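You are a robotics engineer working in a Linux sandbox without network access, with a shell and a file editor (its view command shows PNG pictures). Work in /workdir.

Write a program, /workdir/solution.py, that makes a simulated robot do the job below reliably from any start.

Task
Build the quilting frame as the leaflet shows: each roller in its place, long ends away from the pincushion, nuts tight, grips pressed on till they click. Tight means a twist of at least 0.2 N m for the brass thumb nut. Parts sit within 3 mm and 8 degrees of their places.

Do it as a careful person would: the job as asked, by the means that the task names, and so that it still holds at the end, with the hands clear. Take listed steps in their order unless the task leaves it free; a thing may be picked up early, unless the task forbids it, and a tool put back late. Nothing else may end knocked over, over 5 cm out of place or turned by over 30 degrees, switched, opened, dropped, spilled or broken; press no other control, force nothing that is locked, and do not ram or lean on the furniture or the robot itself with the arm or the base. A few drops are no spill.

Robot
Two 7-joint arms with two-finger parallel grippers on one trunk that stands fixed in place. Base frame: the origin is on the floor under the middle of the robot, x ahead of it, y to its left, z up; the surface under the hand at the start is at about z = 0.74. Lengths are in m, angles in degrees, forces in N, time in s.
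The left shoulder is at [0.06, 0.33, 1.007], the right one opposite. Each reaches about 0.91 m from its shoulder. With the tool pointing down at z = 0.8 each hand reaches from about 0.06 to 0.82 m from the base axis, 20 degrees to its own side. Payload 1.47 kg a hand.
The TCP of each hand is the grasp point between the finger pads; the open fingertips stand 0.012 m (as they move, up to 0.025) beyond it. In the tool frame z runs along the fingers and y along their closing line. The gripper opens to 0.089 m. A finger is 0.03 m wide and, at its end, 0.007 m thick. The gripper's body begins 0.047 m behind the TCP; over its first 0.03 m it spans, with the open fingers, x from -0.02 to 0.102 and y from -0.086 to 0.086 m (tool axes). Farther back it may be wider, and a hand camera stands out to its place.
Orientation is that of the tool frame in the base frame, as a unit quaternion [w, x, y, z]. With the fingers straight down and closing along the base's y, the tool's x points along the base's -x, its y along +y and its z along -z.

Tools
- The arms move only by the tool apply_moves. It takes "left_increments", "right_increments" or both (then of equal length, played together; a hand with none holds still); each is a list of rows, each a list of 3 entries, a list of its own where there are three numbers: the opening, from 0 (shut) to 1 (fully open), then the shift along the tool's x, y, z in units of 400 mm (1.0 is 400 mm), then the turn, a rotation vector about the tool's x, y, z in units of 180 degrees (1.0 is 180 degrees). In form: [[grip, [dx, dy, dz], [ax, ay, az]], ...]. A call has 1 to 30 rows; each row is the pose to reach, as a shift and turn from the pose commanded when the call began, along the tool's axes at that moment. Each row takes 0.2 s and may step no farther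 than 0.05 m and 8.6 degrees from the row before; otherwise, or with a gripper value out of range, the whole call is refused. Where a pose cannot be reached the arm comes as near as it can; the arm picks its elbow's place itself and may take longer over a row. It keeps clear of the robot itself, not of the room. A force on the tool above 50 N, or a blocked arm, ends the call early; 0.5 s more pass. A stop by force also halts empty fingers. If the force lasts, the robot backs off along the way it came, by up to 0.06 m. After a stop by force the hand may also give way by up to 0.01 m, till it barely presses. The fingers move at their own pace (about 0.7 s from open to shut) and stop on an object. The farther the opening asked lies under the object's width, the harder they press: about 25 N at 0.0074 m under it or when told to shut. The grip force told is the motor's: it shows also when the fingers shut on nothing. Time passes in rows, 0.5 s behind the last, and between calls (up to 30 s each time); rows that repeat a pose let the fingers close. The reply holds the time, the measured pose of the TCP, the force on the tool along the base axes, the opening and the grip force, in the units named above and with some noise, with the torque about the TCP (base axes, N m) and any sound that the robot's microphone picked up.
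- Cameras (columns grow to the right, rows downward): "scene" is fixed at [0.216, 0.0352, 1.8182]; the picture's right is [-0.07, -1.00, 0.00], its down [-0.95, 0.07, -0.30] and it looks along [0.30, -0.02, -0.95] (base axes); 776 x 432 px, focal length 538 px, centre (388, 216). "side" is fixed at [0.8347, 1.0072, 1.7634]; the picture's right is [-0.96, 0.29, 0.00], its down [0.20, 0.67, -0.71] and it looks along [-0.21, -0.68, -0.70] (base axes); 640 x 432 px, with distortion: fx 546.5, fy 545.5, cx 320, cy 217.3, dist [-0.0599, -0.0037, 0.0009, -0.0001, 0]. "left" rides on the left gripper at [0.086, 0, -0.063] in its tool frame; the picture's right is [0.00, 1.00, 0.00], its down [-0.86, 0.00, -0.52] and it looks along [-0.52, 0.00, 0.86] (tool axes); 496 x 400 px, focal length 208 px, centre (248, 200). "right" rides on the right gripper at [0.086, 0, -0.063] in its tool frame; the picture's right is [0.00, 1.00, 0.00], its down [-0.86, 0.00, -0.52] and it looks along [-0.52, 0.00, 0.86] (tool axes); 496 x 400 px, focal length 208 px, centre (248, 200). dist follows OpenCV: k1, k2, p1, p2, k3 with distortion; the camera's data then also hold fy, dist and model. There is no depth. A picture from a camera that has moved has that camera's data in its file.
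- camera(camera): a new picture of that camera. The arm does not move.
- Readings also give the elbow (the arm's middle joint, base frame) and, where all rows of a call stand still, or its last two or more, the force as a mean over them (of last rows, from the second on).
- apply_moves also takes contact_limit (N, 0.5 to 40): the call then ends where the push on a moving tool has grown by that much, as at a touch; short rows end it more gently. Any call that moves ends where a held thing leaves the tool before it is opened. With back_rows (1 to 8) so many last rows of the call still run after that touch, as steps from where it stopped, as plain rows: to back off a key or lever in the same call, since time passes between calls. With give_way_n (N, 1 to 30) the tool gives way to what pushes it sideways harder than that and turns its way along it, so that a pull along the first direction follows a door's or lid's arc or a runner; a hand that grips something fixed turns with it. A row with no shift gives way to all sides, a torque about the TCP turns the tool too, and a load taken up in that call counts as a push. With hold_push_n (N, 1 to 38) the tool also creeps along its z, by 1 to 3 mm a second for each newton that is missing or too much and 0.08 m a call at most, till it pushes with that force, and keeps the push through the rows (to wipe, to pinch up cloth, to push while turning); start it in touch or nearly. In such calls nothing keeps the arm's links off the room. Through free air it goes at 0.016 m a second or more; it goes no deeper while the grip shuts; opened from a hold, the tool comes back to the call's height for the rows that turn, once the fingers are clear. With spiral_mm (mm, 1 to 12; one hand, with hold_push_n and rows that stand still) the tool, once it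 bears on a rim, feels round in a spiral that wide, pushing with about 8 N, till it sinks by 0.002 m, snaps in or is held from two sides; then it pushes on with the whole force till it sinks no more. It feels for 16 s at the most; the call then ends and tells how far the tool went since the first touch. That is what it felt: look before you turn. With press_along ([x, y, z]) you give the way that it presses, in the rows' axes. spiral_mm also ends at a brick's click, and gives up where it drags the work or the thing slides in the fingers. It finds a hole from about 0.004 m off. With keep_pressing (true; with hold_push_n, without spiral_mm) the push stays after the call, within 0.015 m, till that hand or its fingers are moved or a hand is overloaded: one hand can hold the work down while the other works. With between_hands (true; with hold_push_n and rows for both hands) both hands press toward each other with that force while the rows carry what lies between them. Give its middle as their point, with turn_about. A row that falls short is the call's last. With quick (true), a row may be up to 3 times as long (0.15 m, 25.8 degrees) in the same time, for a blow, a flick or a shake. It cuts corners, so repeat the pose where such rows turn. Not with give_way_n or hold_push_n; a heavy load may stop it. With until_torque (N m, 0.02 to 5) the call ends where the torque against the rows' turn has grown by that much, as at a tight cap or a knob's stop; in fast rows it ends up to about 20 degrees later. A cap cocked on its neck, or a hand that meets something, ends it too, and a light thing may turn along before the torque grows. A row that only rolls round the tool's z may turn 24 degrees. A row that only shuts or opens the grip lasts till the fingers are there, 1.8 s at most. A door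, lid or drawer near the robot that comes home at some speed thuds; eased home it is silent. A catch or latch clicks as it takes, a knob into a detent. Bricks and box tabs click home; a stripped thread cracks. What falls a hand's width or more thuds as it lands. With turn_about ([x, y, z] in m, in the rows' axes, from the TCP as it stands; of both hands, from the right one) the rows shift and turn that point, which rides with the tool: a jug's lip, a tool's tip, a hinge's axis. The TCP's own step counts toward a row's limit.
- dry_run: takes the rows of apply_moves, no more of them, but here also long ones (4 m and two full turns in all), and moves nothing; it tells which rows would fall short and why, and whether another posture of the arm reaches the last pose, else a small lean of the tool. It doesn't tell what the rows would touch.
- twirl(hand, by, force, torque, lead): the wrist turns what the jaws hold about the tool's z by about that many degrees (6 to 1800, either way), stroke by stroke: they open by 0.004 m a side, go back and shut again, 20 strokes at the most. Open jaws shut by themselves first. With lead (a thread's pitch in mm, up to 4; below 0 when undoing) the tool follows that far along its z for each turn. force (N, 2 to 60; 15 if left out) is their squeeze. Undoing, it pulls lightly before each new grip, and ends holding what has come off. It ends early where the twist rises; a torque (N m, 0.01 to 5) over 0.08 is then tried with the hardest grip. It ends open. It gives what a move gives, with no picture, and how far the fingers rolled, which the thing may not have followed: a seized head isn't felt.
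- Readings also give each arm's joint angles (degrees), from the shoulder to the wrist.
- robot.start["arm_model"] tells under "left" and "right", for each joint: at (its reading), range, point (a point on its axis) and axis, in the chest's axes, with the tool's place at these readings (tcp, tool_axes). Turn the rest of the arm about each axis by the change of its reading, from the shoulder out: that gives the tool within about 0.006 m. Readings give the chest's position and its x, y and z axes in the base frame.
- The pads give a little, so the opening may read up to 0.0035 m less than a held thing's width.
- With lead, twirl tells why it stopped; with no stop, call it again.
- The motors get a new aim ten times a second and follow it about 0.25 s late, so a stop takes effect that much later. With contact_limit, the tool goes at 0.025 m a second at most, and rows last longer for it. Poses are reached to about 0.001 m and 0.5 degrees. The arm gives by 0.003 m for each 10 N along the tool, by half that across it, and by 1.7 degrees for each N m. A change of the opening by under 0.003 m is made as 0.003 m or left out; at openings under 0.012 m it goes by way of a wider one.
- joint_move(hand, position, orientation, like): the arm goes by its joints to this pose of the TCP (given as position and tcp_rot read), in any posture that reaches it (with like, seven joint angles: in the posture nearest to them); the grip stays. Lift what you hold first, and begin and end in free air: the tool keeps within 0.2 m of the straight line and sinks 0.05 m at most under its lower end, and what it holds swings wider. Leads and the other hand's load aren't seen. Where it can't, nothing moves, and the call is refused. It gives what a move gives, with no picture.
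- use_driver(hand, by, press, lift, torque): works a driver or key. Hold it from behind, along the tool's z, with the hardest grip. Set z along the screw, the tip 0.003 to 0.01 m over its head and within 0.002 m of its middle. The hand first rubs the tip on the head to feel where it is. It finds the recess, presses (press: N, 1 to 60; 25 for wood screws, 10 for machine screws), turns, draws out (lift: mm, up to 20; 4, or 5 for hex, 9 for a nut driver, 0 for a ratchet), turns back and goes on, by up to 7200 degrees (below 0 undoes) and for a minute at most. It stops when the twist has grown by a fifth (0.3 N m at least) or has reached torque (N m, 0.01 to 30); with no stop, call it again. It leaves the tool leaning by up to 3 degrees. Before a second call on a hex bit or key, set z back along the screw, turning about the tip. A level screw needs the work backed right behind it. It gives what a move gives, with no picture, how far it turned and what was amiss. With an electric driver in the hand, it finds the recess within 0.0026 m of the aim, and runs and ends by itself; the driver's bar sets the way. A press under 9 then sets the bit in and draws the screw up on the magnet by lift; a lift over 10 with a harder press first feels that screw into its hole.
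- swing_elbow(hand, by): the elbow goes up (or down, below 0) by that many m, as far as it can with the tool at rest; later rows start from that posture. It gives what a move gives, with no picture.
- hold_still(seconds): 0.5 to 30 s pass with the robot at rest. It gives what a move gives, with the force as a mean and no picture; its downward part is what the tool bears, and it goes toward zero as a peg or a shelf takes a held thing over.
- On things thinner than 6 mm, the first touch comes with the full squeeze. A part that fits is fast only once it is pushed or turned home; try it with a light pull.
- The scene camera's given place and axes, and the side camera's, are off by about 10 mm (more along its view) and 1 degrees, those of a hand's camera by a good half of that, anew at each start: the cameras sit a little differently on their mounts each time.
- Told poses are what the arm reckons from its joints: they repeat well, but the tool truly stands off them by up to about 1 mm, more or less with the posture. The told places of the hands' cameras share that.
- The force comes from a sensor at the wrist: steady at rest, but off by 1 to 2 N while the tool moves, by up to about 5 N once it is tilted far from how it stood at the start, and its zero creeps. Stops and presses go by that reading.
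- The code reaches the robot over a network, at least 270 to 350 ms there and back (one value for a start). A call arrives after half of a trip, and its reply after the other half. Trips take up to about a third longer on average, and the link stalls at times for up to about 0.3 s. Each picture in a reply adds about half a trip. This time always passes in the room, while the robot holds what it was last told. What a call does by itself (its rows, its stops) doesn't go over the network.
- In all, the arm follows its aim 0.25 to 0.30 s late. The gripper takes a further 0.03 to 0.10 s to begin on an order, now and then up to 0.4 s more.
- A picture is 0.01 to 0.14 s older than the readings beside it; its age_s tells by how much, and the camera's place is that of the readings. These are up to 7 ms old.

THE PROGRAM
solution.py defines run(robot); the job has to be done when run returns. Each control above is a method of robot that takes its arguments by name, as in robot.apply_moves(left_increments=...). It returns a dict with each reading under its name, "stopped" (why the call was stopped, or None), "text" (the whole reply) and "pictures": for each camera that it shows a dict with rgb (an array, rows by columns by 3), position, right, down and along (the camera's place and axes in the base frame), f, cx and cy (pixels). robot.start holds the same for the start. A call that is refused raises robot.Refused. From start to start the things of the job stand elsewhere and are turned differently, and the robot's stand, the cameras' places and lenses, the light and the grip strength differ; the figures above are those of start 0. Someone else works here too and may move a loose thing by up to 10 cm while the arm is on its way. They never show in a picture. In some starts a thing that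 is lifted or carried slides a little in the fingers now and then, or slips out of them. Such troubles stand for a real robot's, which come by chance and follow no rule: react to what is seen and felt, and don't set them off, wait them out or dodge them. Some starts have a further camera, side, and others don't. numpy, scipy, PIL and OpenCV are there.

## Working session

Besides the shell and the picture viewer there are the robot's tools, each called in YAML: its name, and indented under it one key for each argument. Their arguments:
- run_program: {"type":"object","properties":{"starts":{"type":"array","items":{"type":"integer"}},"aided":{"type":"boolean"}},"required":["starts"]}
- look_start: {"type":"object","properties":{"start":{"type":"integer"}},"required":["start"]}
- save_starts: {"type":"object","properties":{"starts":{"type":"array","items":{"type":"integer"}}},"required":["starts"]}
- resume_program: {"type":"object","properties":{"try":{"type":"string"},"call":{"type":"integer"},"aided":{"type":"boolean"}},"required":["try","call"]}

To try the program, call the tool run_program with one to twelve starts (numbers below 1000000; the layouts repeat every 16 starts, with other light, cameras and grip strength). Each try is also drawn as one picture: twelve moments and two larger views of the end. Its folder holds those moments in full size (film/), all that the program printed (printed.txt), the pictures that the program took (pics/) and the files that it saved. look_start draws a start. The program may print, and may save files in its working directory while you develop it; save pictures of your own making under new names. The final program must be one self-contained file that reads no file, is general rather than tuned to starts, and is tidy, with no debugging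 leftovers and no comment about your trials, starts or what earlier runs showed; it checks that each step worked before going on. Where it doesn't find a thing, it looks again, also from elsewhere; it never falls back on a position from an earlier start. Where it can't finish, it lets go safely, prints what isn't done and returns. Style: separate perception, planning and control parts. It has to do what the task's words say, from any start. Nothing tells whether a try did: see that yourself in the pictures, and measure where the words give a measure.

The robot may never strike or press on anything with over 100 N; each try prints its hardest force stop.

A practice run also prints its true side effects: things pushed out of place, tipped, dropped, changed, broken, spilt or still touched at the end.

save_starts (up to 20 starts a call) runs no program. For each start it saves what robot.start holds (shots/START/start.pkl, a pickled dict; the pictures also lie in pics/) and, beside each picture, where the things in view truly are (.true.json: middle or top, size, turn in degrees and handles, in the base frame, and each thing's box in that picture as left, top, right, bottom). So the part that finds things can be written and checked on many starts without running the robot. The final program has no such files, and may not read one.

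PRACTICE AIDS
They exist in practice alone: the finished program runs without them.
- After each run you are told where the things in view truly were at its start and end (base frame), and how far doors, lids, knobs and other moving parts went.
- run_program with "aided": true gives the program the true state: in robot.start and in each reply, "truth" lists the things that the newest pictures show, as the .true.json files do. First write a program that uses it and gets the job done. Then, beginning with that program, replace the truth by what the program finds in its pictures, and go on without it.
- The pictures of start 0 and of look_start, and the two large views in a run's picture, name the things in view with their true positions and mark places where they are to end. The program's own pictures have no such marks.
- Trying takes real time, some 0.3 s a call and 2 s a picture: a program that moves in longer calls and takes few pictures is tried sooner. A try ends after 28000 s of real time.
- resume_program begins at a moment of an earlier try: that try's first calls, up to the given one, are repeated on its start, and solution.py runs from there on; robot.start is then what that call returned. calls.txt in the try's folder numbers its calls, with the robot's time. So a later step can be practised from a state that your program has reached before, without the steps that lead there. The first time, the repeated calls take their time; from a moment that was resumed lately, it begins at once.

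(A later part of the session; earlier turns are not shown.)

```bash
cd /workdir; sed -n 520,760p src/8_job.py
```

```text
            else:
                self.swivel_back()
            seated |= twisted and (self.nut[2] < lowest + 0.0025 or turns * self.PITCH > NUT_START)
        raise Setback("a nut does not come tight")

    def run(self):
        """Does the nut up. The last stroke goes on while the pads slip, which gives it all the twist that they can."""
        self.approach()
        self.run_down()
        self.swivel(max(self.strokes.last, self.toward - 60), 0, 1)
        self.swivel(self.toward, STROKE_OPENING, 4)
        self.arm.shift(0.03 * Z, step=0.01, wait=2)
        self.scene.track_frame(self.arm.look())


class Job:
    """Does the steps of the leaflet in their order."""

    def __init__(self, robot):
        self.scene, self.steps = Scene(), leaflet_steps()
        self.crew = Crew(robot, self.scene)
        self.scout = Scout(robot, self.crew)
        self.porter, self.fitter = Porter(self.crew), Fitter(self.crew, self.scout)
        self.tight = []  # the seats of the nuts that are done up

    def open_seats(self, seats):
        return [seat for seat in seats if seat not in self.scene.filled]

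    def persist(self, action, done, patience):
        """Repeats an action till something is done, and tells whether it is."""
        setback = None
        while patience > 0 and not done():
            patience -= 0.5
            try:
                if setback:
                    self.recover(setback)
                setback = None
                action()
            except Setback as trouble:
                print(f"Setback: {trouble}.")
                setback, patience = trouble, patience - trouble.gravity
        return done()

    def recover(self, setback):
        """Frees and empties the hands, and makes sure of what a setback has put in doubt."""
        if isinstance(setback, Slip):
            self.scene.last_seen = setback.point
        self.empty_hands()
        if isinstance(setback, FrameLost):
            self.scout.find_frame()

    def empty_hands(self):
        self.crew.come_clear()
        for arm in self.crew.arms:
            if arm.held:
                self.porter.put_away(arm)

    def next_transfer(self, seats):
        """Plans the next transfer, and looks for parts as far as it has to. What cannot be taken is looked at afresh."""
        scene, kinds = self.scene, {seat.kind for seat in seats}
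        for everywhere in (False, True):
            self.scout.search(kinds, everywhere)
            transfer = plan_next(scene, self.crew.arms, seats)
            if transfer:
                return transfer
            scene.loose = [part for part in scene.loose if part.kind.upright not in kinds]
        raise Impasse(f"no {seats[0].kind.name} can be taken")

    def move_a_part(self, seats):
        """Takes one part to one of these seats, or to a spot from which it can get there."""
        transfer = self.next_transfer(self.open_seats(seats))
        if isinstance(transfer, Drag):
            return self.porter.drag(transfer)
        arm, goal, place = transfer.arm, transfer.goal, self.porter.take(transfer)
        if place.onward:
            self.porter.hand_over(arm, place)
        elif goal.seat:
            self.fitter.fit(arm, goal.seat, place)
        else:
            self.porter.set_down(arm, goal, place)

    def do_up(self, seat):
        NutRunner(self.crew, seat).run()
        self.tight.append(seat)

    def build(self):
        self.scout.survey()
        for seats in self.steps:
            if not self.persist(functools.partial(self.move_a_part, seats), lambda: not self.open_seats(seats), 16 + 3 * len(seats)):
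                return
            for seat in seats if seats[0].kind is NUTS else ():
                if not self.persist(functools.partial(self.do_up, seat), lambda: seat in self.tight, 4):
                    self.crew.come_clear()

    def withdraw(self):
        """Lets go safely and takes the hands away."""
        if self.scene.base is not None:
            self.persist(self.empty_hands, lambda: not any(arm.held for arm in self.crew.arms), 4)
            for arm in self.crew.arms:
                with contextlib.suppress(Setback):
                    arm.loosen()
                    self.crew.go_home(arm)

    def undone(self):
        seats = [seat for seats in self.steps for seat in seats]
        lacking = [f"a {seat.kind.name} is not on" for seat in self.open_seats(seats)]
        return lacking + ["a nut is not tight" for seat in seats if seat.kind is NUTS and seat not in self.tight]


def run(robot):
    job = Job(robot)
    try:
        job.build()
    except Setback as setback:
        print(f"The job cannot go on: {setback}.")
    finally:
        job.withdraw()
    print(f"Not done: {', '.join(job.undone())}." if job.undone() else "The frame is built.")
```

```bash
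cd /workdir; grep -n -i "roller\|SHORT_END\|LONG_END\|AXLE" src/2_models.py; sed -n 1,40p runs/031_start216/log.txt | cut -c1-260; echo ...; sed -n 245,282p runs/031_start216/log.txt | cut -c1-260; cat dev/pl.py; ls runs/031_start216 | head -30
```

```text
45:AXLE_Z = BOARD + LEG + CHEEK - NOTCH + 0.005
46:SHORT_END, LONG_END = 0.1225, 0.1365  # from the middle of a roller's body
47:ROLLER_X, GRIP_SOCKET, RACK_LIFT = 0.030, 0.0115, 0.008
77:def roller_shape():
80:    return shape.rod(ORIGIN, 0, -SHORT_END, -0.0987, 0.005, (True, False)).rod(ORIGIN, 0, 0.0987, LONG_END, 0.005, (False, True))
162:ROLLERS = tuple(Kind(f"{colour} roller", 1, roller_shape(), colour, 0.026, 0.0, 0.007,
174:KINDS = ROLLERS + (CHEEKS, BARS, PINCUSHION, LEGS, NUTS, GRIPS)
210:    rollers = [Seat(kind, make_pose((ROLLER_X, y, AXLE_Z)), 0.019, 0.003, notches) for kind, y in zip(ROLLERS, (NOTCH_PITCH, 0, -NOTCH_PITCH))]
211:    grips = [Seat(GRIPS, roller.pose @ make_pose((LONG_END - GRIP_SOCKET, 0, 0), turn(Y, 90)), GRIP_SOCKET, 0.0,
212:                  Shape(0.0008).rod(roller.pose[:3, 3], 0, 0.121, LONG_END, 0.005, (False, True))) for roller in rollers]
215:    return [on_stud(LEGS, BOARD, 0.016), cheeks, rollers, on_two_studs(BARS, bar_z, 0.007), on_stud(NUTS, nut_z, 0.007), grips, [pincushion]]
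BUILD
  #1 t=3.9 joint l   p=[419.5, 280.1, 1050.2] o=88.8 g=0.0 F=[-0.5, 0.0, 0.1] T=[0.0, -0.06, 0.0]   [11, -47, -1, 153, -8, 44, 15]
  #2 camera left
  #3 t=6.3 joint r   p=[460.3, -159.7, 1049.9] o=88.8 g=0.0 F=[0.3, -0.1, 0.2] T=[0.03, 0.03, 0.0]   [16, -9, 6, 113, 1, 76, -158]
  #4 t=10.8 joint r   p=[419.8, -200.4, 1050.1] o=88.8 g=0.0 F=[0.0, 0.1, 0.1] T=[-0.01, 0.02, 0.0]   [2, -43, 20, 149, 5, 43, 18]
  #5 camera right
 LOOK [346.5, 359.2, 742.8]
  #6 t=13.9 joint r   p=[329.5, -420.4, 1080.8] o=88.8 g=0.1 F=[0.3, 0.1, 0.0] T=[-0.01, 0.06, -0.02]   [1, -49, -14, 139, -9, 79, -9]
  #7 t=16.0 joint l   p=[369.6, 358.8, 916.1] o=88.8 g=0.1 F=[-0.1, -0.1, 0.2] T=[0.02, -0.02, 0.0]   [4, -38, -10, 161, -7, 46, 0]
  #8 camera left
 LOOK [346.1, 149.2, 742.1]
  #9 t=18.6 apply l 2  p=[369.4, 358.8, 919.0] o=88.8 g=0.0 F=[0.0, -0.2, 0.0] T=[0.03, -0.02, 0.0]   
  #10 t=20.4 joint l   p=[369.2, 148.2, 915.1] o=88.8 g=0.1 F=[0.5, -0.2, 0.3] T=[0.02, 0.04, 0.0]   [23, -24, 10, 152, -2, 44, 34]
  #11 camera left
 LOOK [345.6, -70.8, 741.3]
  #12 t=22.2 apply l 2  p=[368.8, 149.0, 919.3] o=88.8 g=0.2 F=[-0.1, 0.0, 0.1] T=[0.0, -0.01, 0.0]   
  #13 t=24.1 joint l   p=[330.1, 420.1, 1080.1] o=88.8 g=0.1 F=[-0.1, -0.3, -0.2] T=[0.05, -0.02, 0.0]   [1, -49, -14, 139, -9, 79, -8]
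  #14 t=26.4 joint r   p=[335.5, -70.2, 902.0] o=88.8 g=0.0 F=[-0.3, 0.5, 0.2] T=[-0.04, -0.04, -0.02]   [26, -22, 23, 154, -11, 34, 58]
  #15 camera right
 LOOK [345.1, -280.8, 740.5]
  #16 t=28.2 apply r 2  p=[335.6, -70.5, 917.5] o=88.8 g=0.1 F=[0.1, 0.1, 0.1] T=[-0.03, 0.02, -0.02]   
  #17 t=30.2 joint r   p=[367.7, -280.6, 913.5] o=88.8 g=0.0 F=[0.2, 0.3, -0.1] T=[-0.03, 0.02, -0.01]   [13, -36, -3, 161, -5, 46, 14]
  #18 camera right
  EXAM blue roller at [511.1, 388.6, 767.0] -> blue roller [510.8, 387.1, 766.8] tilt0 s0.68 TRUTH-mine [6.2, 1.9, 0.2] tilt 90 yaw 90.0 
  EXAM white roller at [511.1, 268.6, 767.0] -> white roller [510.7, 269.4, 766.9] tilt0 s0.90 TRUTH-mine [6.3, -0.4, 0.1] tilt 90 yaw 90.0 
  EXAM green roller at [511.1, 328.6, 767.0] -> green roller [510.8, 329.5, 766.8] tilt0 s0.78 TRUTH-mine [6.2, -0.5, 0.2] tilt 90 yaw 90.0 
  EXAM cheek at [547.1, -250.4, 763.0] -> cheek [546.9, -249.1, 762.8] tilt0 s0.78 TRUTH-mine [0.1, -0.9, 0.2] tilt 0 yaw -90.0 
  EXAM cheek at [550.1, -193.4, 763.0] -> cheek [546.9, -196.1, 762.8] tilt0 s0.80 TRUTH-mine [0.1, -0.9, 0.2] tilt 0 yaw -90.0 
  EXAM bar at [616.1, -307.4, 752.0] -> bar [616.0, -306.2, 751.1] tilt4 s0.90 TRUTH-mine [-0.0, -0.8, 0.9] tilt 0 yaw 91.0 
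  EXAM bar at [550.1, -355.4, 752.0] -> bar [546.9, -355.1, 751.8] tilt0 s0.92 TRUTH-mine [0.1, -0.9, 0.2] tilt 0 yaw -90.0 
  EXAM pincushion at [481.1, -301.4, 770.0] -> pincushion [482.3, -301.8, 770.1] tilt0 s0.84 TRUTH-mine [-0.3, -0.2, -5.1] tilt 0 yaw 24.0 
  EXAM leg at [415.1, 121.6, 766.0] -> leg [417.6, 123.2, 765.9] tilt0 s0.81 TRUTH-mine [-0.6, -0.2, 0.1] tilt 0 yaw -90.0 
  EXAM leg at [418.1, -205.4, 766.0] -> leg [419.9, -211.5, 765.8] tilt0 s0.88 TRUTH-mine [0.1, -0.5, 0.2] tilt 0 yaw 26.0 
  EXAM leg at [403.1, 43.6, 766.0] -> leg [404.0, 48.8, 766.1] tilt0 s0.89 TRUTH-mine [0.0, -0.8, -0.1] tilt 0 yaw 106.0 
  EXAM leg at [637.1, -196.4, 766.0] -> None 
  EXAM leg at [331.1, 250.6, 766.0] -> leg [313.9, 246.1, 753.4] tilt108 s0.55 TRUTH-mine [-2.9, 0.9, -3.4] tilt 90 yaw 95.0 
  EXAM leg at [463.1, -196.4, 766.0] -> None 
  EXAM leg at [637.1, -250.4, 766.0] -> None 
  EXAM nut at [319.1, 160.6, 753.5] -> nut [319.2, 160.9, 747.2] tilt0 s0.83 TRUTH-mine [-1.2, -0.9, -0.2] tilt 0 yaw 110.0 
  EXAM nut at [427.1, 184.6, 753.5] -> nut [428.1, 184.6, 753.1] tilt0 s0.83 TRUTH-mine [-0.1, -0.6, -0.1] tilt 0 yaw 174.0 
...
 HEIGHT cheek -0.3 TRUTH-mine [1.1, -0.6, -0.0] tilt 0 yaw -90.0 
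STATE 163
CHOOSE blue roller [510.8, 387.1, 766.8] tilt0 s0.68 seat[30.0, 46.0] left h-0 t10 c1.4 up0.0 > h-90 t10 c0.4 up0.0 
  #164 t=323.6 apply r 3  p=[556.5, -101.1, 919.0] o=26.3 g=0.1 F=[-0.1, 0.2, -0.4] T=[-0.04, -0.02, -0.01]   
  #165 t=325.4 apply r 2  p=[556.7, -100.8, 919.4] o=88.8 g=0.1 F=[0.0, 0.3, -0.2] T=[-0.04, 0.0, -0.02]   
  #166 t=328.0 joint r   p=[329.7, -420.3, 1079.7] o=88.8 g=0.0 F=[0.2, 0.1, -0.1] T=[-0.02, 0.02, -0.02]   [1, -49, -14, 139, -9, 79, -8]
  #167 t=329.9 joint l   p=[511.0, 386.9, 924.8] o=88.8 g=0.1 F=[0.0, -0.3, 0.5] T=[0.06, -0.01, 0.0]   [2, -6, -9, 134, 0, 42, -8]
  #168 camera left
  #169 t=332.4 apply l 6  p=[510.7, 387.1, 828.8] o=88.8 g=0.1 F=[-0.1, -0.2, 0.4] T=[0.05, -0.02, -0.01]   
  #170 camera left
  EXAM blue roller at [510.8, 387.1, 766.8] -> blue roller [509.9, 389.2, 766.5] tilt0 s0.72 TRUTH-mine [7.1, -0.2, 0.5] tilt 90 yaw 90.0 
  #171 t=335.5 apply l 3  p=[510.7, 389.7, 829.1] o=42.3 g=0.0 F=[-0.1, -0.4, 0.2] T=[0.06, -0.02, -0.01]   
  #172 t=338.3 apply l 10 {'contact_limit': 4} p=[510.0, 389.5, 783.5] o=42.3 g=0.1 F=[-0.1, -0.2, 0.4] T=[0.05, -0.01, 0.01]   
  #173 t=339.9 apply l 2  p=[510.0, 389.5, 783.8] o=26.0 g=27.7 F=[-0.5, -0.7, 0.4] T=[0.04, -0.02, 0.01]   
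  #174 t=342.2 apply l 7  p=[509.4, 390.5, 925.3] o=26.0 g=28.2 F=[-0.2, -0.2, -1.2] T=[0.04, -0.04, -0.01]   
 TOOK blue roller [509.9, 389.2, 766.5] tilt0 s0.68 place h90 t10 c0.8 up0.0 
  #175 t=346.0 joint l   p=[602.9, 8.5, 924.7] o=25.5 g=28.4 F=[0.0, -0.2, -1.1] T=[0.05, 0.0, 0.0]   [38, 40, -7, 67, -4, 78, 123]
  #176 t=348.2 apply l 7 {'contact_limit': 4} p=[603.0, 9.1, 906.3] o=25.5 g=28.2 F=[-0.1, -0.3, -0.7] T=[0.05, -0.02, 0.0]   
  #177 camera left
 HELD shift [-0.2, -0.0, 0.4] turn [-0.  -0.3  0.2] 
 AIM [604.5, 9.6, 850.5] base [557.5, 39.0] -89.80 seat-base [0.9, 0.1, -0.1] 
  #178 t=350.0 apply l 1  p=[604.6, 9.5, 906.4] o=25.5 g=27.3 F=[-0.2, -0.4, -0.8] T=[0.08, -0.05, -0.02]   
  #179 t=352.2 apply l 7 {'contact_limit': 4} p=[604.5, 9.6, 885.5] o=25.5 g=28.0 F=[0.2, -0.4, -0.6] T=[0.05, 0.02, 0.01]   
  #180 camera left
 HELD shift [0.0, -0.0, 0.2] turn [-0.  -0.2  0. ] 
 AIM [604.3, 9.6, 850.8] base [557.4, 39.2] -89.79 seat-base [0.8, 0.0, -0.1] 
  #181 t=354.4 apply l 3 {'contact_limit': 3} p=[604.7, 9.7, 874.3] o=25.5 g=27.9 F=[0.1, -0.1, -0.5] T=[0.01, 0.01, 0.01]   
  #182 t=358.8 apply l 17 {'contact_limit': 2.5} p=[604.2, 9.1, 850.9] o=25.5 g=28.2 F=[-1.5, -0.4, -1.0] T=[0.05, 0.03, -0.18]   
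 FELT offset(tool) [0.0, 0.0, 0.0] n=182 
  #183 t=359.8 apply l 1 {'contact_limit': 4} p=[604.1, 9.2, 850.9] o=25.5 g=27.5 F=[-1.5, -0.3, -0.5] T=[0.02, 0.0, -0.16]   
  #184 t=361.3 apply l 2  p=[604.1, 9.2, 850.8] o=31.6 g=0.2 F=[0.2, -0.3, 0.4] T=[0.04, 0.01, 0.01]   
  #185 t=363.3 apply l 6  p=[603.8, 9.8, 881.3] o=31.6 g=0.1 F=[0.2, -0.3, 0.2] T=[0.04, 0.04, 0.01]   
  #186 camera left
 HEIGHT blue roller -2.1 TRUTH-mine [-0.5, 12.8, 0.0] tilt 90 yaw -180.0 
STATE 186
CHOOSE white roller [510.7, 269.4, 766.9] tilt0 s0.90 seat[30.0, 0.0] left h0 t10 c1.3 up0.0 > h-90 t10 c7.3 up0.4 
  #187 t=365.6 apply l 3  p=[604.2, 9.8, 917.9] o=31.6 g=0.1 F=[-0.1, -0.1, 0.0] T=[0.03, -0.01, 0.0]   
  #188 t=367.2 apply l 2  p=[604.2, 9.5, 918.4] o=88.5 g=0.0 F=[0.0, -0.3, 0.3] T=[0.04, -0.01, 0.0]   
exec(open('/workdir/dev/plan.py').read().rsplit("if __name__",1)[0])
def restore(path,s):
    S=load(path); r=FakeRobot(s%16); r.start=dict(r.start,arm_model=S['arm_model']); b=Job(r); b.arms=b.crew.arms
    sc=b.scene; sc.mat,sc.base,sc.rack=S['mat'],S['base'],S['rack']
    sc.filled=[b.steps[i][j] for i,j in S['filled']]; sc.loose=[Part(fallen_over(KINDS[k],(r+[0])[0]),p,x) for k,p,x,*r in S['loose']]
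    for a in b.arms: a.mount,a.home=Mount(*S['mounts'][a.side]) if isinstance(S['mounts'][a.side],tuple) else Mount(S['mounts'][a.side]),S['homes'][a.side]; a.joints=a.home
    return b
def pic(run,n,b):
    f=glob.glob(f'{run}/p{n:04d}_*.pkl')[0]; side=f[:-4].split('_')[-1]; P=load(f)
    return View(P,[a for a in b.arms if a.side==side][0].mount,P['opening'],side)
calls.txt
film
film.png
log.txt
p0002_left.pkl
p0005_right.pkl
p0008_left.pkl
p0011_left.pkl
p0015_right.pkl
p0018_right.pkl
p0022_left.pkl
p0024_left.pkl
p0031_left.pkl
p0039_left.pkl
p0044_right.pkl
p0046_right.pkl
p0053_right.pkl
p0061_right.pkl
p0065_right.pkl
p0067_right.pkl
p0074_right.pkl
p0082_right.pkl
p0086_right.pkl
p0088_right.pkl
p0094_right.pkl
p0102_right.pkl
p0104_right.pkl
p0111_right.pkl
p0119_right.pkl
p0123_right.pkl
```

```bash
cd /workdir; sed -n 1,225p src/2_models.py; cat dev/lib.py; cat dev/trace.py
```

```text
# ======================================================================================
# Models of the hand and of the parts
# ======================================================================================

FULL_OPENING = 0.0888
DESIGN_MOUNT = make_pose((0.086, 0, -0.063), turn(Y, -31.12) @ turn(Z, 90))
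# Straight stretches of the outline of one open finger, in mm in the tool frame.
FINGER_LINES = (((-12.46, 43.54, -23), (-12.46, 43.54, 6)), ((-9, 43.86, 10.06), (10.5, 43.86, 10.06)),
                ((16.07, 47, 9.66), (16.07, 50.3, 9.66)), ((17.27, 50.14, 8.5), (17.27, 50.14, -3.5)),
                ((10.11, 56.46, -8), (10.11, 56.46, -24)))


def tip_length(opening):
    """How far the fingertips stand beyond the TCP: they swing on parallel links."""
    return np.sqrt(0.055 ** 2 - (opening / 2 - 0.009) ** 2) - 0.031


def finger_solids(opening):
    """Pads, fingers and links of both sides, in the tool frame."""
    y, z = opening / 2, tip_length(opening)
    one_side = (((-0.016, y, z - 0.017), (0.016, y + 0.007, z)),
                ((-0.016, y, z - 0.040), (0.016, y + 0.012, z - 0.017)),
                ((-0.019, y + 0.001, z - 0.055), (0.019, y + 0.027, z - 0.038)),
                ((-0.020, max(0.012, y - 0.02), -0.085), (0.020, max(0.062, y + 0.042), z - 0.055)))
    return [Solid(np.multiply(low, (1, s, 1)), np.multiply(high, (1, s, 1))) for low, high in one_side for s in (1, -1)]


HOUSING = Solid((-0.039, -0.062, -0.150), (0.039, 0.062, -0.080))
PALM_SOLIDS = (HOUSING, Solid((-0.020, -0.045, -0.085), (0.020, 0.045, -0.047)),
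               Solid((-0.046, -0.046, -0.250), (0.046, 0.046, -0.150), 2),
               Solid((0.066, -0.020, -0.090), (0.106, 0.020, -0.045)),
               Solid((0.035, -0.010, -0.150), (0.095, 0.010, -0.090)),
               Solid((-0.056, -0.015, -0.117), (-0.030, 0.015, -0.078)))

TABLE, MAT = 0.740, 0.746  # heights of the two surfaces that loose parts lie on
BOARD, LEG, CHEEK, BAR, NUT, GRIP = 0.020, 0.040, 0.034, 0.012, 0.015, 0.0204  # heights of the parts
STUD_TOP = 0.122
NUT_START = 0.005  # how high over its seat a nut meets the thread
# The base's frame: its origin is under the board's middle, and x points away from the ring.
STUD_X, STUD_Y = (-0.080, 0.140), 0.0782
RING_X = -0.130
NOTCH_PITCH, NOTCH = 0.046, 0.012
AXLE_Z = BOARD + LEG + CHEEK - NOTCH + 0.005
SHORT_END, LONG_END = 0.1225, 0.1365  # from the middle of a roller's body
ROLLER_X, GRIP_SOCKET, RACK_LIFT = 0.030, 0.0115, 0.008
MAT_HALF = np.array([0.163, 0.418])
BOARD_HALF = np.array([0.160, 0.095])


def base_shape():
    shape = Shape(0.003).block(*BOARD_HALF, BOARD - 0.002)
    # The board's lower edges merge with its shadow.
    shape.edges = shape.edges[shape.edges[:, 0, 2] > 0.001]
    for x, y in itertools.product(STUD_X, (STUD_Y, -STUD_Y)):
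        shape.rod(np.array([x, y, 0]), 2, BOARD, STUD_TOP, 0.0028, (False, False))
    return shape.circle(np.array([RING_X, 0, BOARD + 0.0023]), 0.0252, Z)


def cheek_shape():
    ends = [0.0925] + [x + d for x in (NOTCH_PITCH, 0, -NOTCH_PITCH) for d in (NOTCH / 2, -NOTCH / 2)] + [-0.0925]
    teeth = list(zip(ends[::2], ends[1::2]))
    top = [p for a, b in teeth for p in ((a, CHEEK - NOTCH), (a, CHEEK), (b, CHEEK), (b, CHEEK - NOTCH))]
    shape = Shape().prism([(-0.0925, 0), (0.0925, 0)] + top[1:-1], 0.010)
    shape.solids = [Solid((-0.0925, -0.010, 0), (0.0925, 0.010, CHEEK - NOTCH))]
    shape.solids += [Solid((a, -0.010, 0), (b, 0.010, CHEEK)) for a, b in teeth]
    return bored(shape, (STUD_Y, -STUD_Y), CHEEK, 0.0035)


def bored(shape, places, height, radius):
    for x in places:
        shape.circle(x * X + height * Z, radius, Z, hole=True).circle(x * X, radius, -Z, hole=True)
    return shape


def roller_shape():
    shape = Shape(0.003).rod(ORIGIN, 0, -0.089, 0.089, 0.013)
    shape.rod(ORIGIN, 0, -0.0987, -0.089, 0.012, (True, False)).rod(ORIGIN, 0, 0.089, 0.0987, 0.012, (False, True))
    return shape.rod(ORIGIN, 0, -SHORT_END, -0.0987, 0.005, (True, False)).rod(ORIGIN, 0, 0.0987, LONG_END, 0.005, (False, True))


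def nut_shape():
    shape = Shape(0.0012).rod(ORIGIN, 2, 0.005, NUT, 0.0125).rod(ORIGIN, 2, 0, 0.005, 0.008, (True, False))
    return bored(shape, [0], NUT, 0.0034)


def grip_shape():
    return Shape(0.0015).rod(ORIGIN, 2, 0, 0.0172, 0.0156).rod(ORIGIN, 2, 0.0172, GRIP, 0.0134, (False, True))


def rack_shape():
    shape = Shape()
    shape.solids = [Solid((x - 0.008, -0.090, -0.021), (x + 0.008, 0.090, 0)) for x in (-0.060, 0.060)]
    return shape


@dataclass(frozen=True, eq=False)
class Rest:
    """A way for a part to lie."""
    rotation: np.ndarray
    period: float = 360  # the turn about the vertical after which it looks the same; 0 for any turn
    handicap: float = 0.0  # by how much it has to fit a picture better than the usual way
    lift: float = 0.0  # how high over the ground something holds it
    at_step: bool = False  # only where the ground has a step
    mark: Shape = None  # an edge that has to show
    roll: float = 0  # by how much a long part has fallen over
    propped: bool = False  # on something else, and so askew


@dataclass(frozen=True, eq=False)
class Kind:
    """A kind of part. Its z axis is up as it stands, and the jaws close on it along its y axis."""
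    name: str
    count: int
    shape: Shape
    colour: str
    width: float
    bite: float  # the height of the point between the pads
    depth: float  # how far the fingertips should pass that point
    rests: tuple
    long: bool = False  # long along x; the others are round about z
    coloured: slice = field(default_factory=lambda: slice(None))  # which solids have the colour
    fallen: tuple = None  # of a long part that has fallen over: its upright kind, and that kind's frame in this one

    @property
    def upright(self):
        return self.fallen[0] if self.fallen else self

    def middle(self):
        corners = np.concatenate([solid.corners for solid in self.shape.solids[self.coloured]])
        return (corners.min(0) + corners.max(0)) / 2


@functools.lru_cache(maxsize=None)
def fallen_over(kind, roll):
    """A long part on its side or its back counts as a kind of its own, whose z axis is up again."""
    if not roll:
        return kind
    _, width, height = np.ptp(kind.shape.corners() @ turn(X, roll).T, axis=0)
    frame = make_pose(height / 2 * Z - turn(X, roll) @ kind.middle, turn(X, roll))
    return replace(kind, shape=Shape().include(kind.shape, frame), width=width, bite=0.55 * height, depth=0.007,
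                   rests=(Rest(np.eye(3)),), fallen=(kind, frame))


def propped_rests(kind):
    """The ways for a long part to lie across something."""
    return [Rest(turn(Y, slope), 360, rest.handicap + 0.05, lift, roll=rest.roll, propped=True)
            for rest in kind.rests if not rest.lift and rest.roll < 180
            for slope, lift in itertools.product((0, 8, -8, 16, -16), (0, 0.02))]


STANDING, FLAT = Rest(np.eye(3), 0), Rest(np.eye(3), 180)
SOCKET = Shape(0.001).circle(ORIGIN, 0.005, -Z, hole=True)
BASE, RACK = base_shape(), rack_shape()
RING = Solid((RING_X - 0.026, -0.026, BOARD), (RING_X + 0.026, 0.026, BOARD + 0.005), 2)
LEGS = Kind("leg", 4, bored(Shape(0.0012).rod(ORIGIN, 2, 0, LEG, 0.0108), [0], LEG, 0.0036), "walnut",
            0.0216, 0.029, 0.008, (STANDING, Rest(turn(Y, 90), 180, 0.03)))
CHEEKS = Kind("cheek", 2, cheek_shape(), "beech", 0.020, 0.018, 0.009,
              (FLAT, Rest(np.eye(3), 360, 0.04, roll=90), Rest(np.eye(3), 180, 0.10, roll=180)), long=True)
ROLLERS = tuple(Kind(f"{colour} roller", 1, roller_shape(), colour, 0.026, 0.0, 0.007,
                     (Rest(np.eye(3), lift=RACK_LIFT), Rest(np.eye(3), 360, 0.04)), long=True, coloured=slice(1))
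                for colour in ("blue", "white", "green"))
BARS = Kind("bar", 2, bored(Shape().block(0.0925, 0.010, BAR), (STUD_Y, -STUD_Y), BAR, 0.0035), "walnut",
            0.020, 0.008, 0.005, (FLAT, Rest(np.eye(3), 180, 0.05, roll=90)), long=True)
NUTS = Kind("nut", 4, nut_shape(), "brass", 0.0256, 0.010, 0.007,
            (STANDING, Rest(turn(Y, 90), 360, 0.04), Rest(turn(Y, 180), 0, 0.04), Rest(turn(Y, 44), 360, 0.04),
             Rest(turn(Y, 22), 360, 0.06, at_step=True)))
GRIPS = Kind("grip", 3, grip_shape(), "black", 0.0316, 0.013, 0.006,
             (STANDING, Rest(turn(Y, 90), 360, 0.08), Rest(turn(Y, 180), 0, -0.08, mark=SOCKET)))
PINCUSHION = Kind("pincushion", 1, Shape(0.0015).rod(ORIGIN, 2, 0, 0.0187, 0.020).ball(0.024 * Z, 0.019, 0.014), "red",
                  0.040, 0.014, 0.006, (STANDING, Rest(turn(Y, 90), 360, 0.08)), coloured=slice(1, None))
KINDS = ROLLERS + (CHEEKS, BARS, PINCUSHION, LEGS, NUTS, GRIPS)


@dataclass(frozen=True, eq=False)
class Seat:
    """The place of a part on the frame. The part goes on against its own z axis."""
    kind: Kind
    pose: np.ndarray  # in the base's frame
    entry: float  # how far short of its place the part first meets the frame
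    drop: float  # how far short of its place it may be let go
    landmark: Shape  # what to aim by, in the base's frame


def studs_shape(places, above):
    shape = Shape(0.001)
    for x, y in places:
        if above < 0.095:
            shape.rod(np.array([x, y, 0]), 2, above, 0.099, 0.0025, (False, False), 0.003)
        shape.rod(np.array([x, y, 0]), 2, max(above, 0.101), STUD_TOP - 0.001, 0.003, (False, True))
    return shape


def leaflet_steps():
    """The seats of the parts, step by step as the leaflet shows them."""
    studs = list(itertools.product(STUD_X, (STUD_Y, -STUD_Y)))
    cheek_z, bar_z, nut_z = np.cumsum([BOARD + LEG, CHEEK, BAR])

    def on_stud(kind, z, drop):
        return [Seat(kind, make_pose((x, y, z)), STUD_TOP - z, drop, studs_shape([(x, y)], max(z, 0.07))) for x, y in studs]

    def on_two_studs(kind, z, drop):
        return [Seat(kind, make_pose((x, 0, z), turn(Z, 90)), STUD_TOP - z, drop, studs_shape([(x, STUD_Y), (x, -STUD_Y)], max(z, 0.07)))
                for x in STUD_X]

    cheeks = on_two_studs(CHEEKS, cheek_z, 0.003)
    notches = Shape().include(CHEEKS.shape, cheeks[0].pose).include(CHEEKS.shape, cheeks[1].pose)
    rollers = [Seat(kind, make_pose((ROLLER_X, y, AXLE_Z)), 0.019, 0.003, notches) for kind, y in zip(ROLLERS, (NOTCH_PITCH, 0, -NOTCH_PITCH))]
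    grips = [Seat(GRIPS, roller.pose @ make_pose((LONG_END - GRIP_SOCKET, 0, 0), turn(Y, 90)), GRIP_SOCKET, 0.0,
                  Shape(0.0008).rod(roller.pose[:3, 3], 0, 0.121, LONG_END, 0.005, (False, True))) for roller in rollers]
    ring = Shape(0.002).circle(np.array([RING_X, 0, BOARD + 0.0023]), 0.0252, Z)
    pincushion = Seat(PINCUSHION, make_pose((RING_X, 0, BOARD)), 0.005, 0.002, ring)
    return [on_stud(LEGS, BOARD, 0.016), cheeks, rollers, on_two_studs(BARS, bar_z, 0.007), on_stud(NUTS, nut_z, 0.007), grips, [pincushion]]
import glob,pickle,sys,time
exec(''.join(open(f).read() for f in sorted(glob.glob('/workdir/src/[1-9]*.py'))))
np.set_printoptions(precision=3,suppress=True,linewidth=170)
def load(p): return pickle.load(open(p,'rb'))
def draw(view,items,sc=3,crop=None,col=(0,255,0)):
    im=cv2.resize(view.rgb.astype(np.uint8),None,fx=sc,fy=sc,interpolation=cv2.INTER_CUBIC); allp=[]
    for sh,pose in items:
        p,t=visible_edges(view,sh,pose); uv=(view.project(p)+0.5)*sc-0.5; allp.append(uv)
        for u in uv: cv2.circle(im,tuple(np.round(u*8).astype(int)),5,col,-1,cv2.LINE_AA,3)
    if crop:
        c=(view.project(carry(items[0][1],items[0][0].middle()))*sc).astype(int); im=cv2.copyMakeBorder(im,crop,crop,crop,crop,0); c=np.clip(c,0,[496*sc,400*sc])
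        im=im[c[1]:c[1]+2*crop,c[0]:c[0]+2*crop]
    return im
def montage(ims,cols,out='/workdir/pics/t.png'):
    h=max(i.shape[0] for i in ims);w=max(i.shape[1] for i in ims); M=np.zeros((h*((len(ims)+cols-1)//cols),w*cols,3),np.uint8)
    for k,i in enumerate(ims): M[k//cols*h:k//cols*h+i.shape[0],k%cols*w:k%cols*w+i.shape[1]]=i
    cv2.imwrite(out,M[...,::-1])
def mount_vec(m): return np.r_[(m[:3,3]-DESIGN_MOUNT[:3,3])*1000,turn_vector(DESIGN_MOUNT[:3,:3].T@m[:3,:3])]


import traceback as _tb
_ROBOT = []
def _d(v): return f"h{heading(np.cross(v.tool[:3,1],-Z)):.0f} t{tilt_of(v.tool):.0f} c{v.cost:.1f} up{v.raised*1000:.1f}"
def _mm(p): return (np.asarray(p) * 1000).round(1).tolist()
def _truth(name, near):
    c = [t for t in (_ROBOT[0].truth or []) if name in t['name']]
    if not c: return ''
    t = min(c, key=lambda t: norm(np.array(t['centre']) - near))
    return f" TRUTH-mine {_mm(np.array(t['centre']) - near)} tilt {t.get('tilt')} yaw {t.get('yaw')}"
def _wrap(cls, name, after=None, before=None):
    f = getattr(cls, name) if cls else globals()[name]
    def g(*a, **k):
        if before: log(before(*a, **k))
        t0 = _tm.process_time()
        r = f(*a, **k)
        if after: log(after(r, *a, **k), f'cpu{_tm.process_time() - t0:.1f}' if _tm.process_time() - t0 > 1.5 else '')
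        return r
    setattr(cls, name, g) if cls else globals().__setitem__(name, g)
def _part(p): return f"{p.kind.name}{_roll(p.kind) or ''} {_mm(p.middle())} tilt{angle_between(p.pose[:3,2],Z):.0f} s{p.score:.2f}"
_JOB = []
def _roll(k): return round(norm(turn_vector(k.fallen[1][:3, :3]))) if k.fallen else 0
def _save():
    b = _JOB[0]; n = _ROBOT[0].n; arms = b.crew.arms
    _pk.dump(dict(mat=b.scene.mat, base=b.scene.base, rack=b.scene.rack, mounts={a.side: (a.mount.pose, a.mount.on_hand, a.mount.in_room) for a in arms}, homes={a.side: a.home for a in arms},
                  filled=[(i, j) for i, seats in enumerate(b.steps) for j, s in enumerate(seats) if s in b.scene.filled], tight=[b.steps[4].index(s) for s in b.tight],
                  loose=[(KINDS.index(p.kind.upright), p.pose, p.score, _roll(p.kind)) for p in b.scene.loose], arm_model=_ROBOT[0].start['arm_model']), open(f's{n:04d}.pkl', 'wb'))
    return f'STATE {n}'
_wrap(Job, 'build', before=lambda b: _JOB.append(b) or 'BUILD')
_wrap(Scout, 'survey', lambda r, b: f"SURVEY base {_mm(b.scene.base[:3,3])} {heading(b.scene.base[:3,0]):.1f} missing { {k.name: b.scene.missing(k) for k in KINDS if b.scene.missing(k)} } mounts {[(_mm(a.mount.pose[:3,3] - DESIGN_MOUNT[:3,3]), _mm(a.mount.on_hand), _mm(a.mount.in_room)) for a in b.crew.arms]}")
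_wrap(None, 'plan_next', lambda r, *a: 'CHOOSE None' if r is None else f"CHOOSE {_part(r.part)} {'seat' + str(_mm(r.goal.seat.pose[:2,3])) if r.goal.seat else 'RELAY' if r.place else 'DRAG'} {r.arm.side} {_d(r.pick)} > {r.place and _d(r.place)}", lambda *a: _save())
_wrap(Porter, 'take', lambda r, b, tr: f" TOOK {_part(tr.part)} place {_d(r)}")
_wrap(Fitter, 'aim', lambda r, b, arm, seat: f" AIM {_mm(r[:3,3])} base {_mm(b.scene.base[:2,3])} {heading(b.scene.base[:3,0]):.2f} seat-base {_mm(carry(r @ arm.held.pose, arm.held.kind.middle) - carry(b.scene.base @ seat.pose, arm.held.kind.middle))}")
_wrap(None, 'held_pose', lambda r, view, held: f" HELD shift {_mm(carry(r, held.kind.middle) - carry(held.pose, held.kind.middle))} turn {turn_vector(r[:3,:3] @ held.pose[:3,:3].T).round(1)}")
_wrap(Fitter, 'feel_in', lambda r, arm, tool, *a: f" FELT offset(tool) {_mm(tool[:3,:3].T @ (r[:3,3] - tool[:3,3]))} n={_ROBOT[0].n}")
Fitter.feel_in = staticmethod(Fitter.feel_in)
_wrap(Scene, 'height_over_seat', lambda r, sc, view, seat: f" HEIGHT {seat.kind.name} {None if r is None else round(r * 1000, 1)}" + _truth(seat.kind.name.split()[-1], carry(sc.base @ seat.pose, seat.kind.shape.middle())))
_wrap(None, 'locate_nut', lambda r, views, guess, hs: f" NUT {_mm(r)} {'(not seen)' if r is guess else ''}" + _truth('nut', r + 0.0075 * Z))
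_wrap(None, 'plan_strokes', lambda r, *a: f"STROKES {r and (r.arm.side, r.tilt, int(r.first), int(r.last))}", lambda *a: _save())
_wrap(NutRunner, 'stroke', lambda r, b: f"  STROKE {r[0]} {r[1]:.0f} felt {_mm(b.felt[:2])}")
_wrap(NutRunner, 'run', lambda r, b: f" TIGHT" + _truth('nut', b.nut + 0.0075 * Z))
_wrap(Examination, 'best', lambda r, e, yaw, known=None: f"  EXAM {e.kind.name} at {_mm(e.point)} -> {r and _part(r)}" + (_truth(e.kind.name.split()[-1], r.middle()) if r else ''))
_wrap(Porter, 'hand_over', before=lambda b, arm, g: f"HANDOVER {arm.side} {_mm(g.tool[:3,3])} c{g.cost:.1f}")
_wrap(Porter, 'put_away', before=lambda b, arm: f"PUT AWAY {arm.side} {arm.held.kind.name}")
_wrap(Crew, 'look_at', before=lambda b, point, *a, **k: f" LOOK {_mm(point)}")
_print = print
def print(*a, **k):
    log('PRINT', *a) if 'file' not in k else None
    _print(*a, **k)
_run = run
def run(robot):
    _ROBOT.append(Proxy(robot))
    try:
        if 'arm_model' not in robot.start: return _resume(_ROBOT[0])
        _run(_ROBOT[0])
    except Exception:
        log(_tb.format_exc()); _print(_tb.format_exc()[-600:])
    log('END cpu', _tm.process_time())
def _resume(robot):
    cfg = open('/workdir/dev/resume.txt').read().split()
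    S = _pk.load(open(cfg[0], 'rb')); robot.n = int(cfg[0][-8:-4])
    robot.start = dict(robot.start, arm_model=S['arm_model'])
    if 'left_position' not in robot.start: robot.start = dict(robot.hold_still(seconds=0.5), arm_model=S['arm_model'])
    def survey(scout):
        b = _JOB[0]; sc = b.scene; sc.mat, sc.base, sc.rack = S['mat'], S['base'], S['rack']
        sc.filled = [b.steps[i][j] for i, j in S['filled']]; sc.loose = [Part(fallen_over(KINDS[k], r), p, s) for k, p, s, r in S['loose']]
        b.tight = [b.steps[4][j] for j in S['tight']]
        for a in b.crew.arms: a.mount, a.home, a.asked_opening = Mount(*S['mounts'][a.side]) if isinstance(S['mounts'][a.side], tuple) else Mount(S['mounts'][a.side]), S['homes'][a.side], a.opening
    Scout.survey = survey
    exec(' '.join(cfg[1:]), globals())
    _run(robot)
    log('END cpu', _tm.process_time())
```

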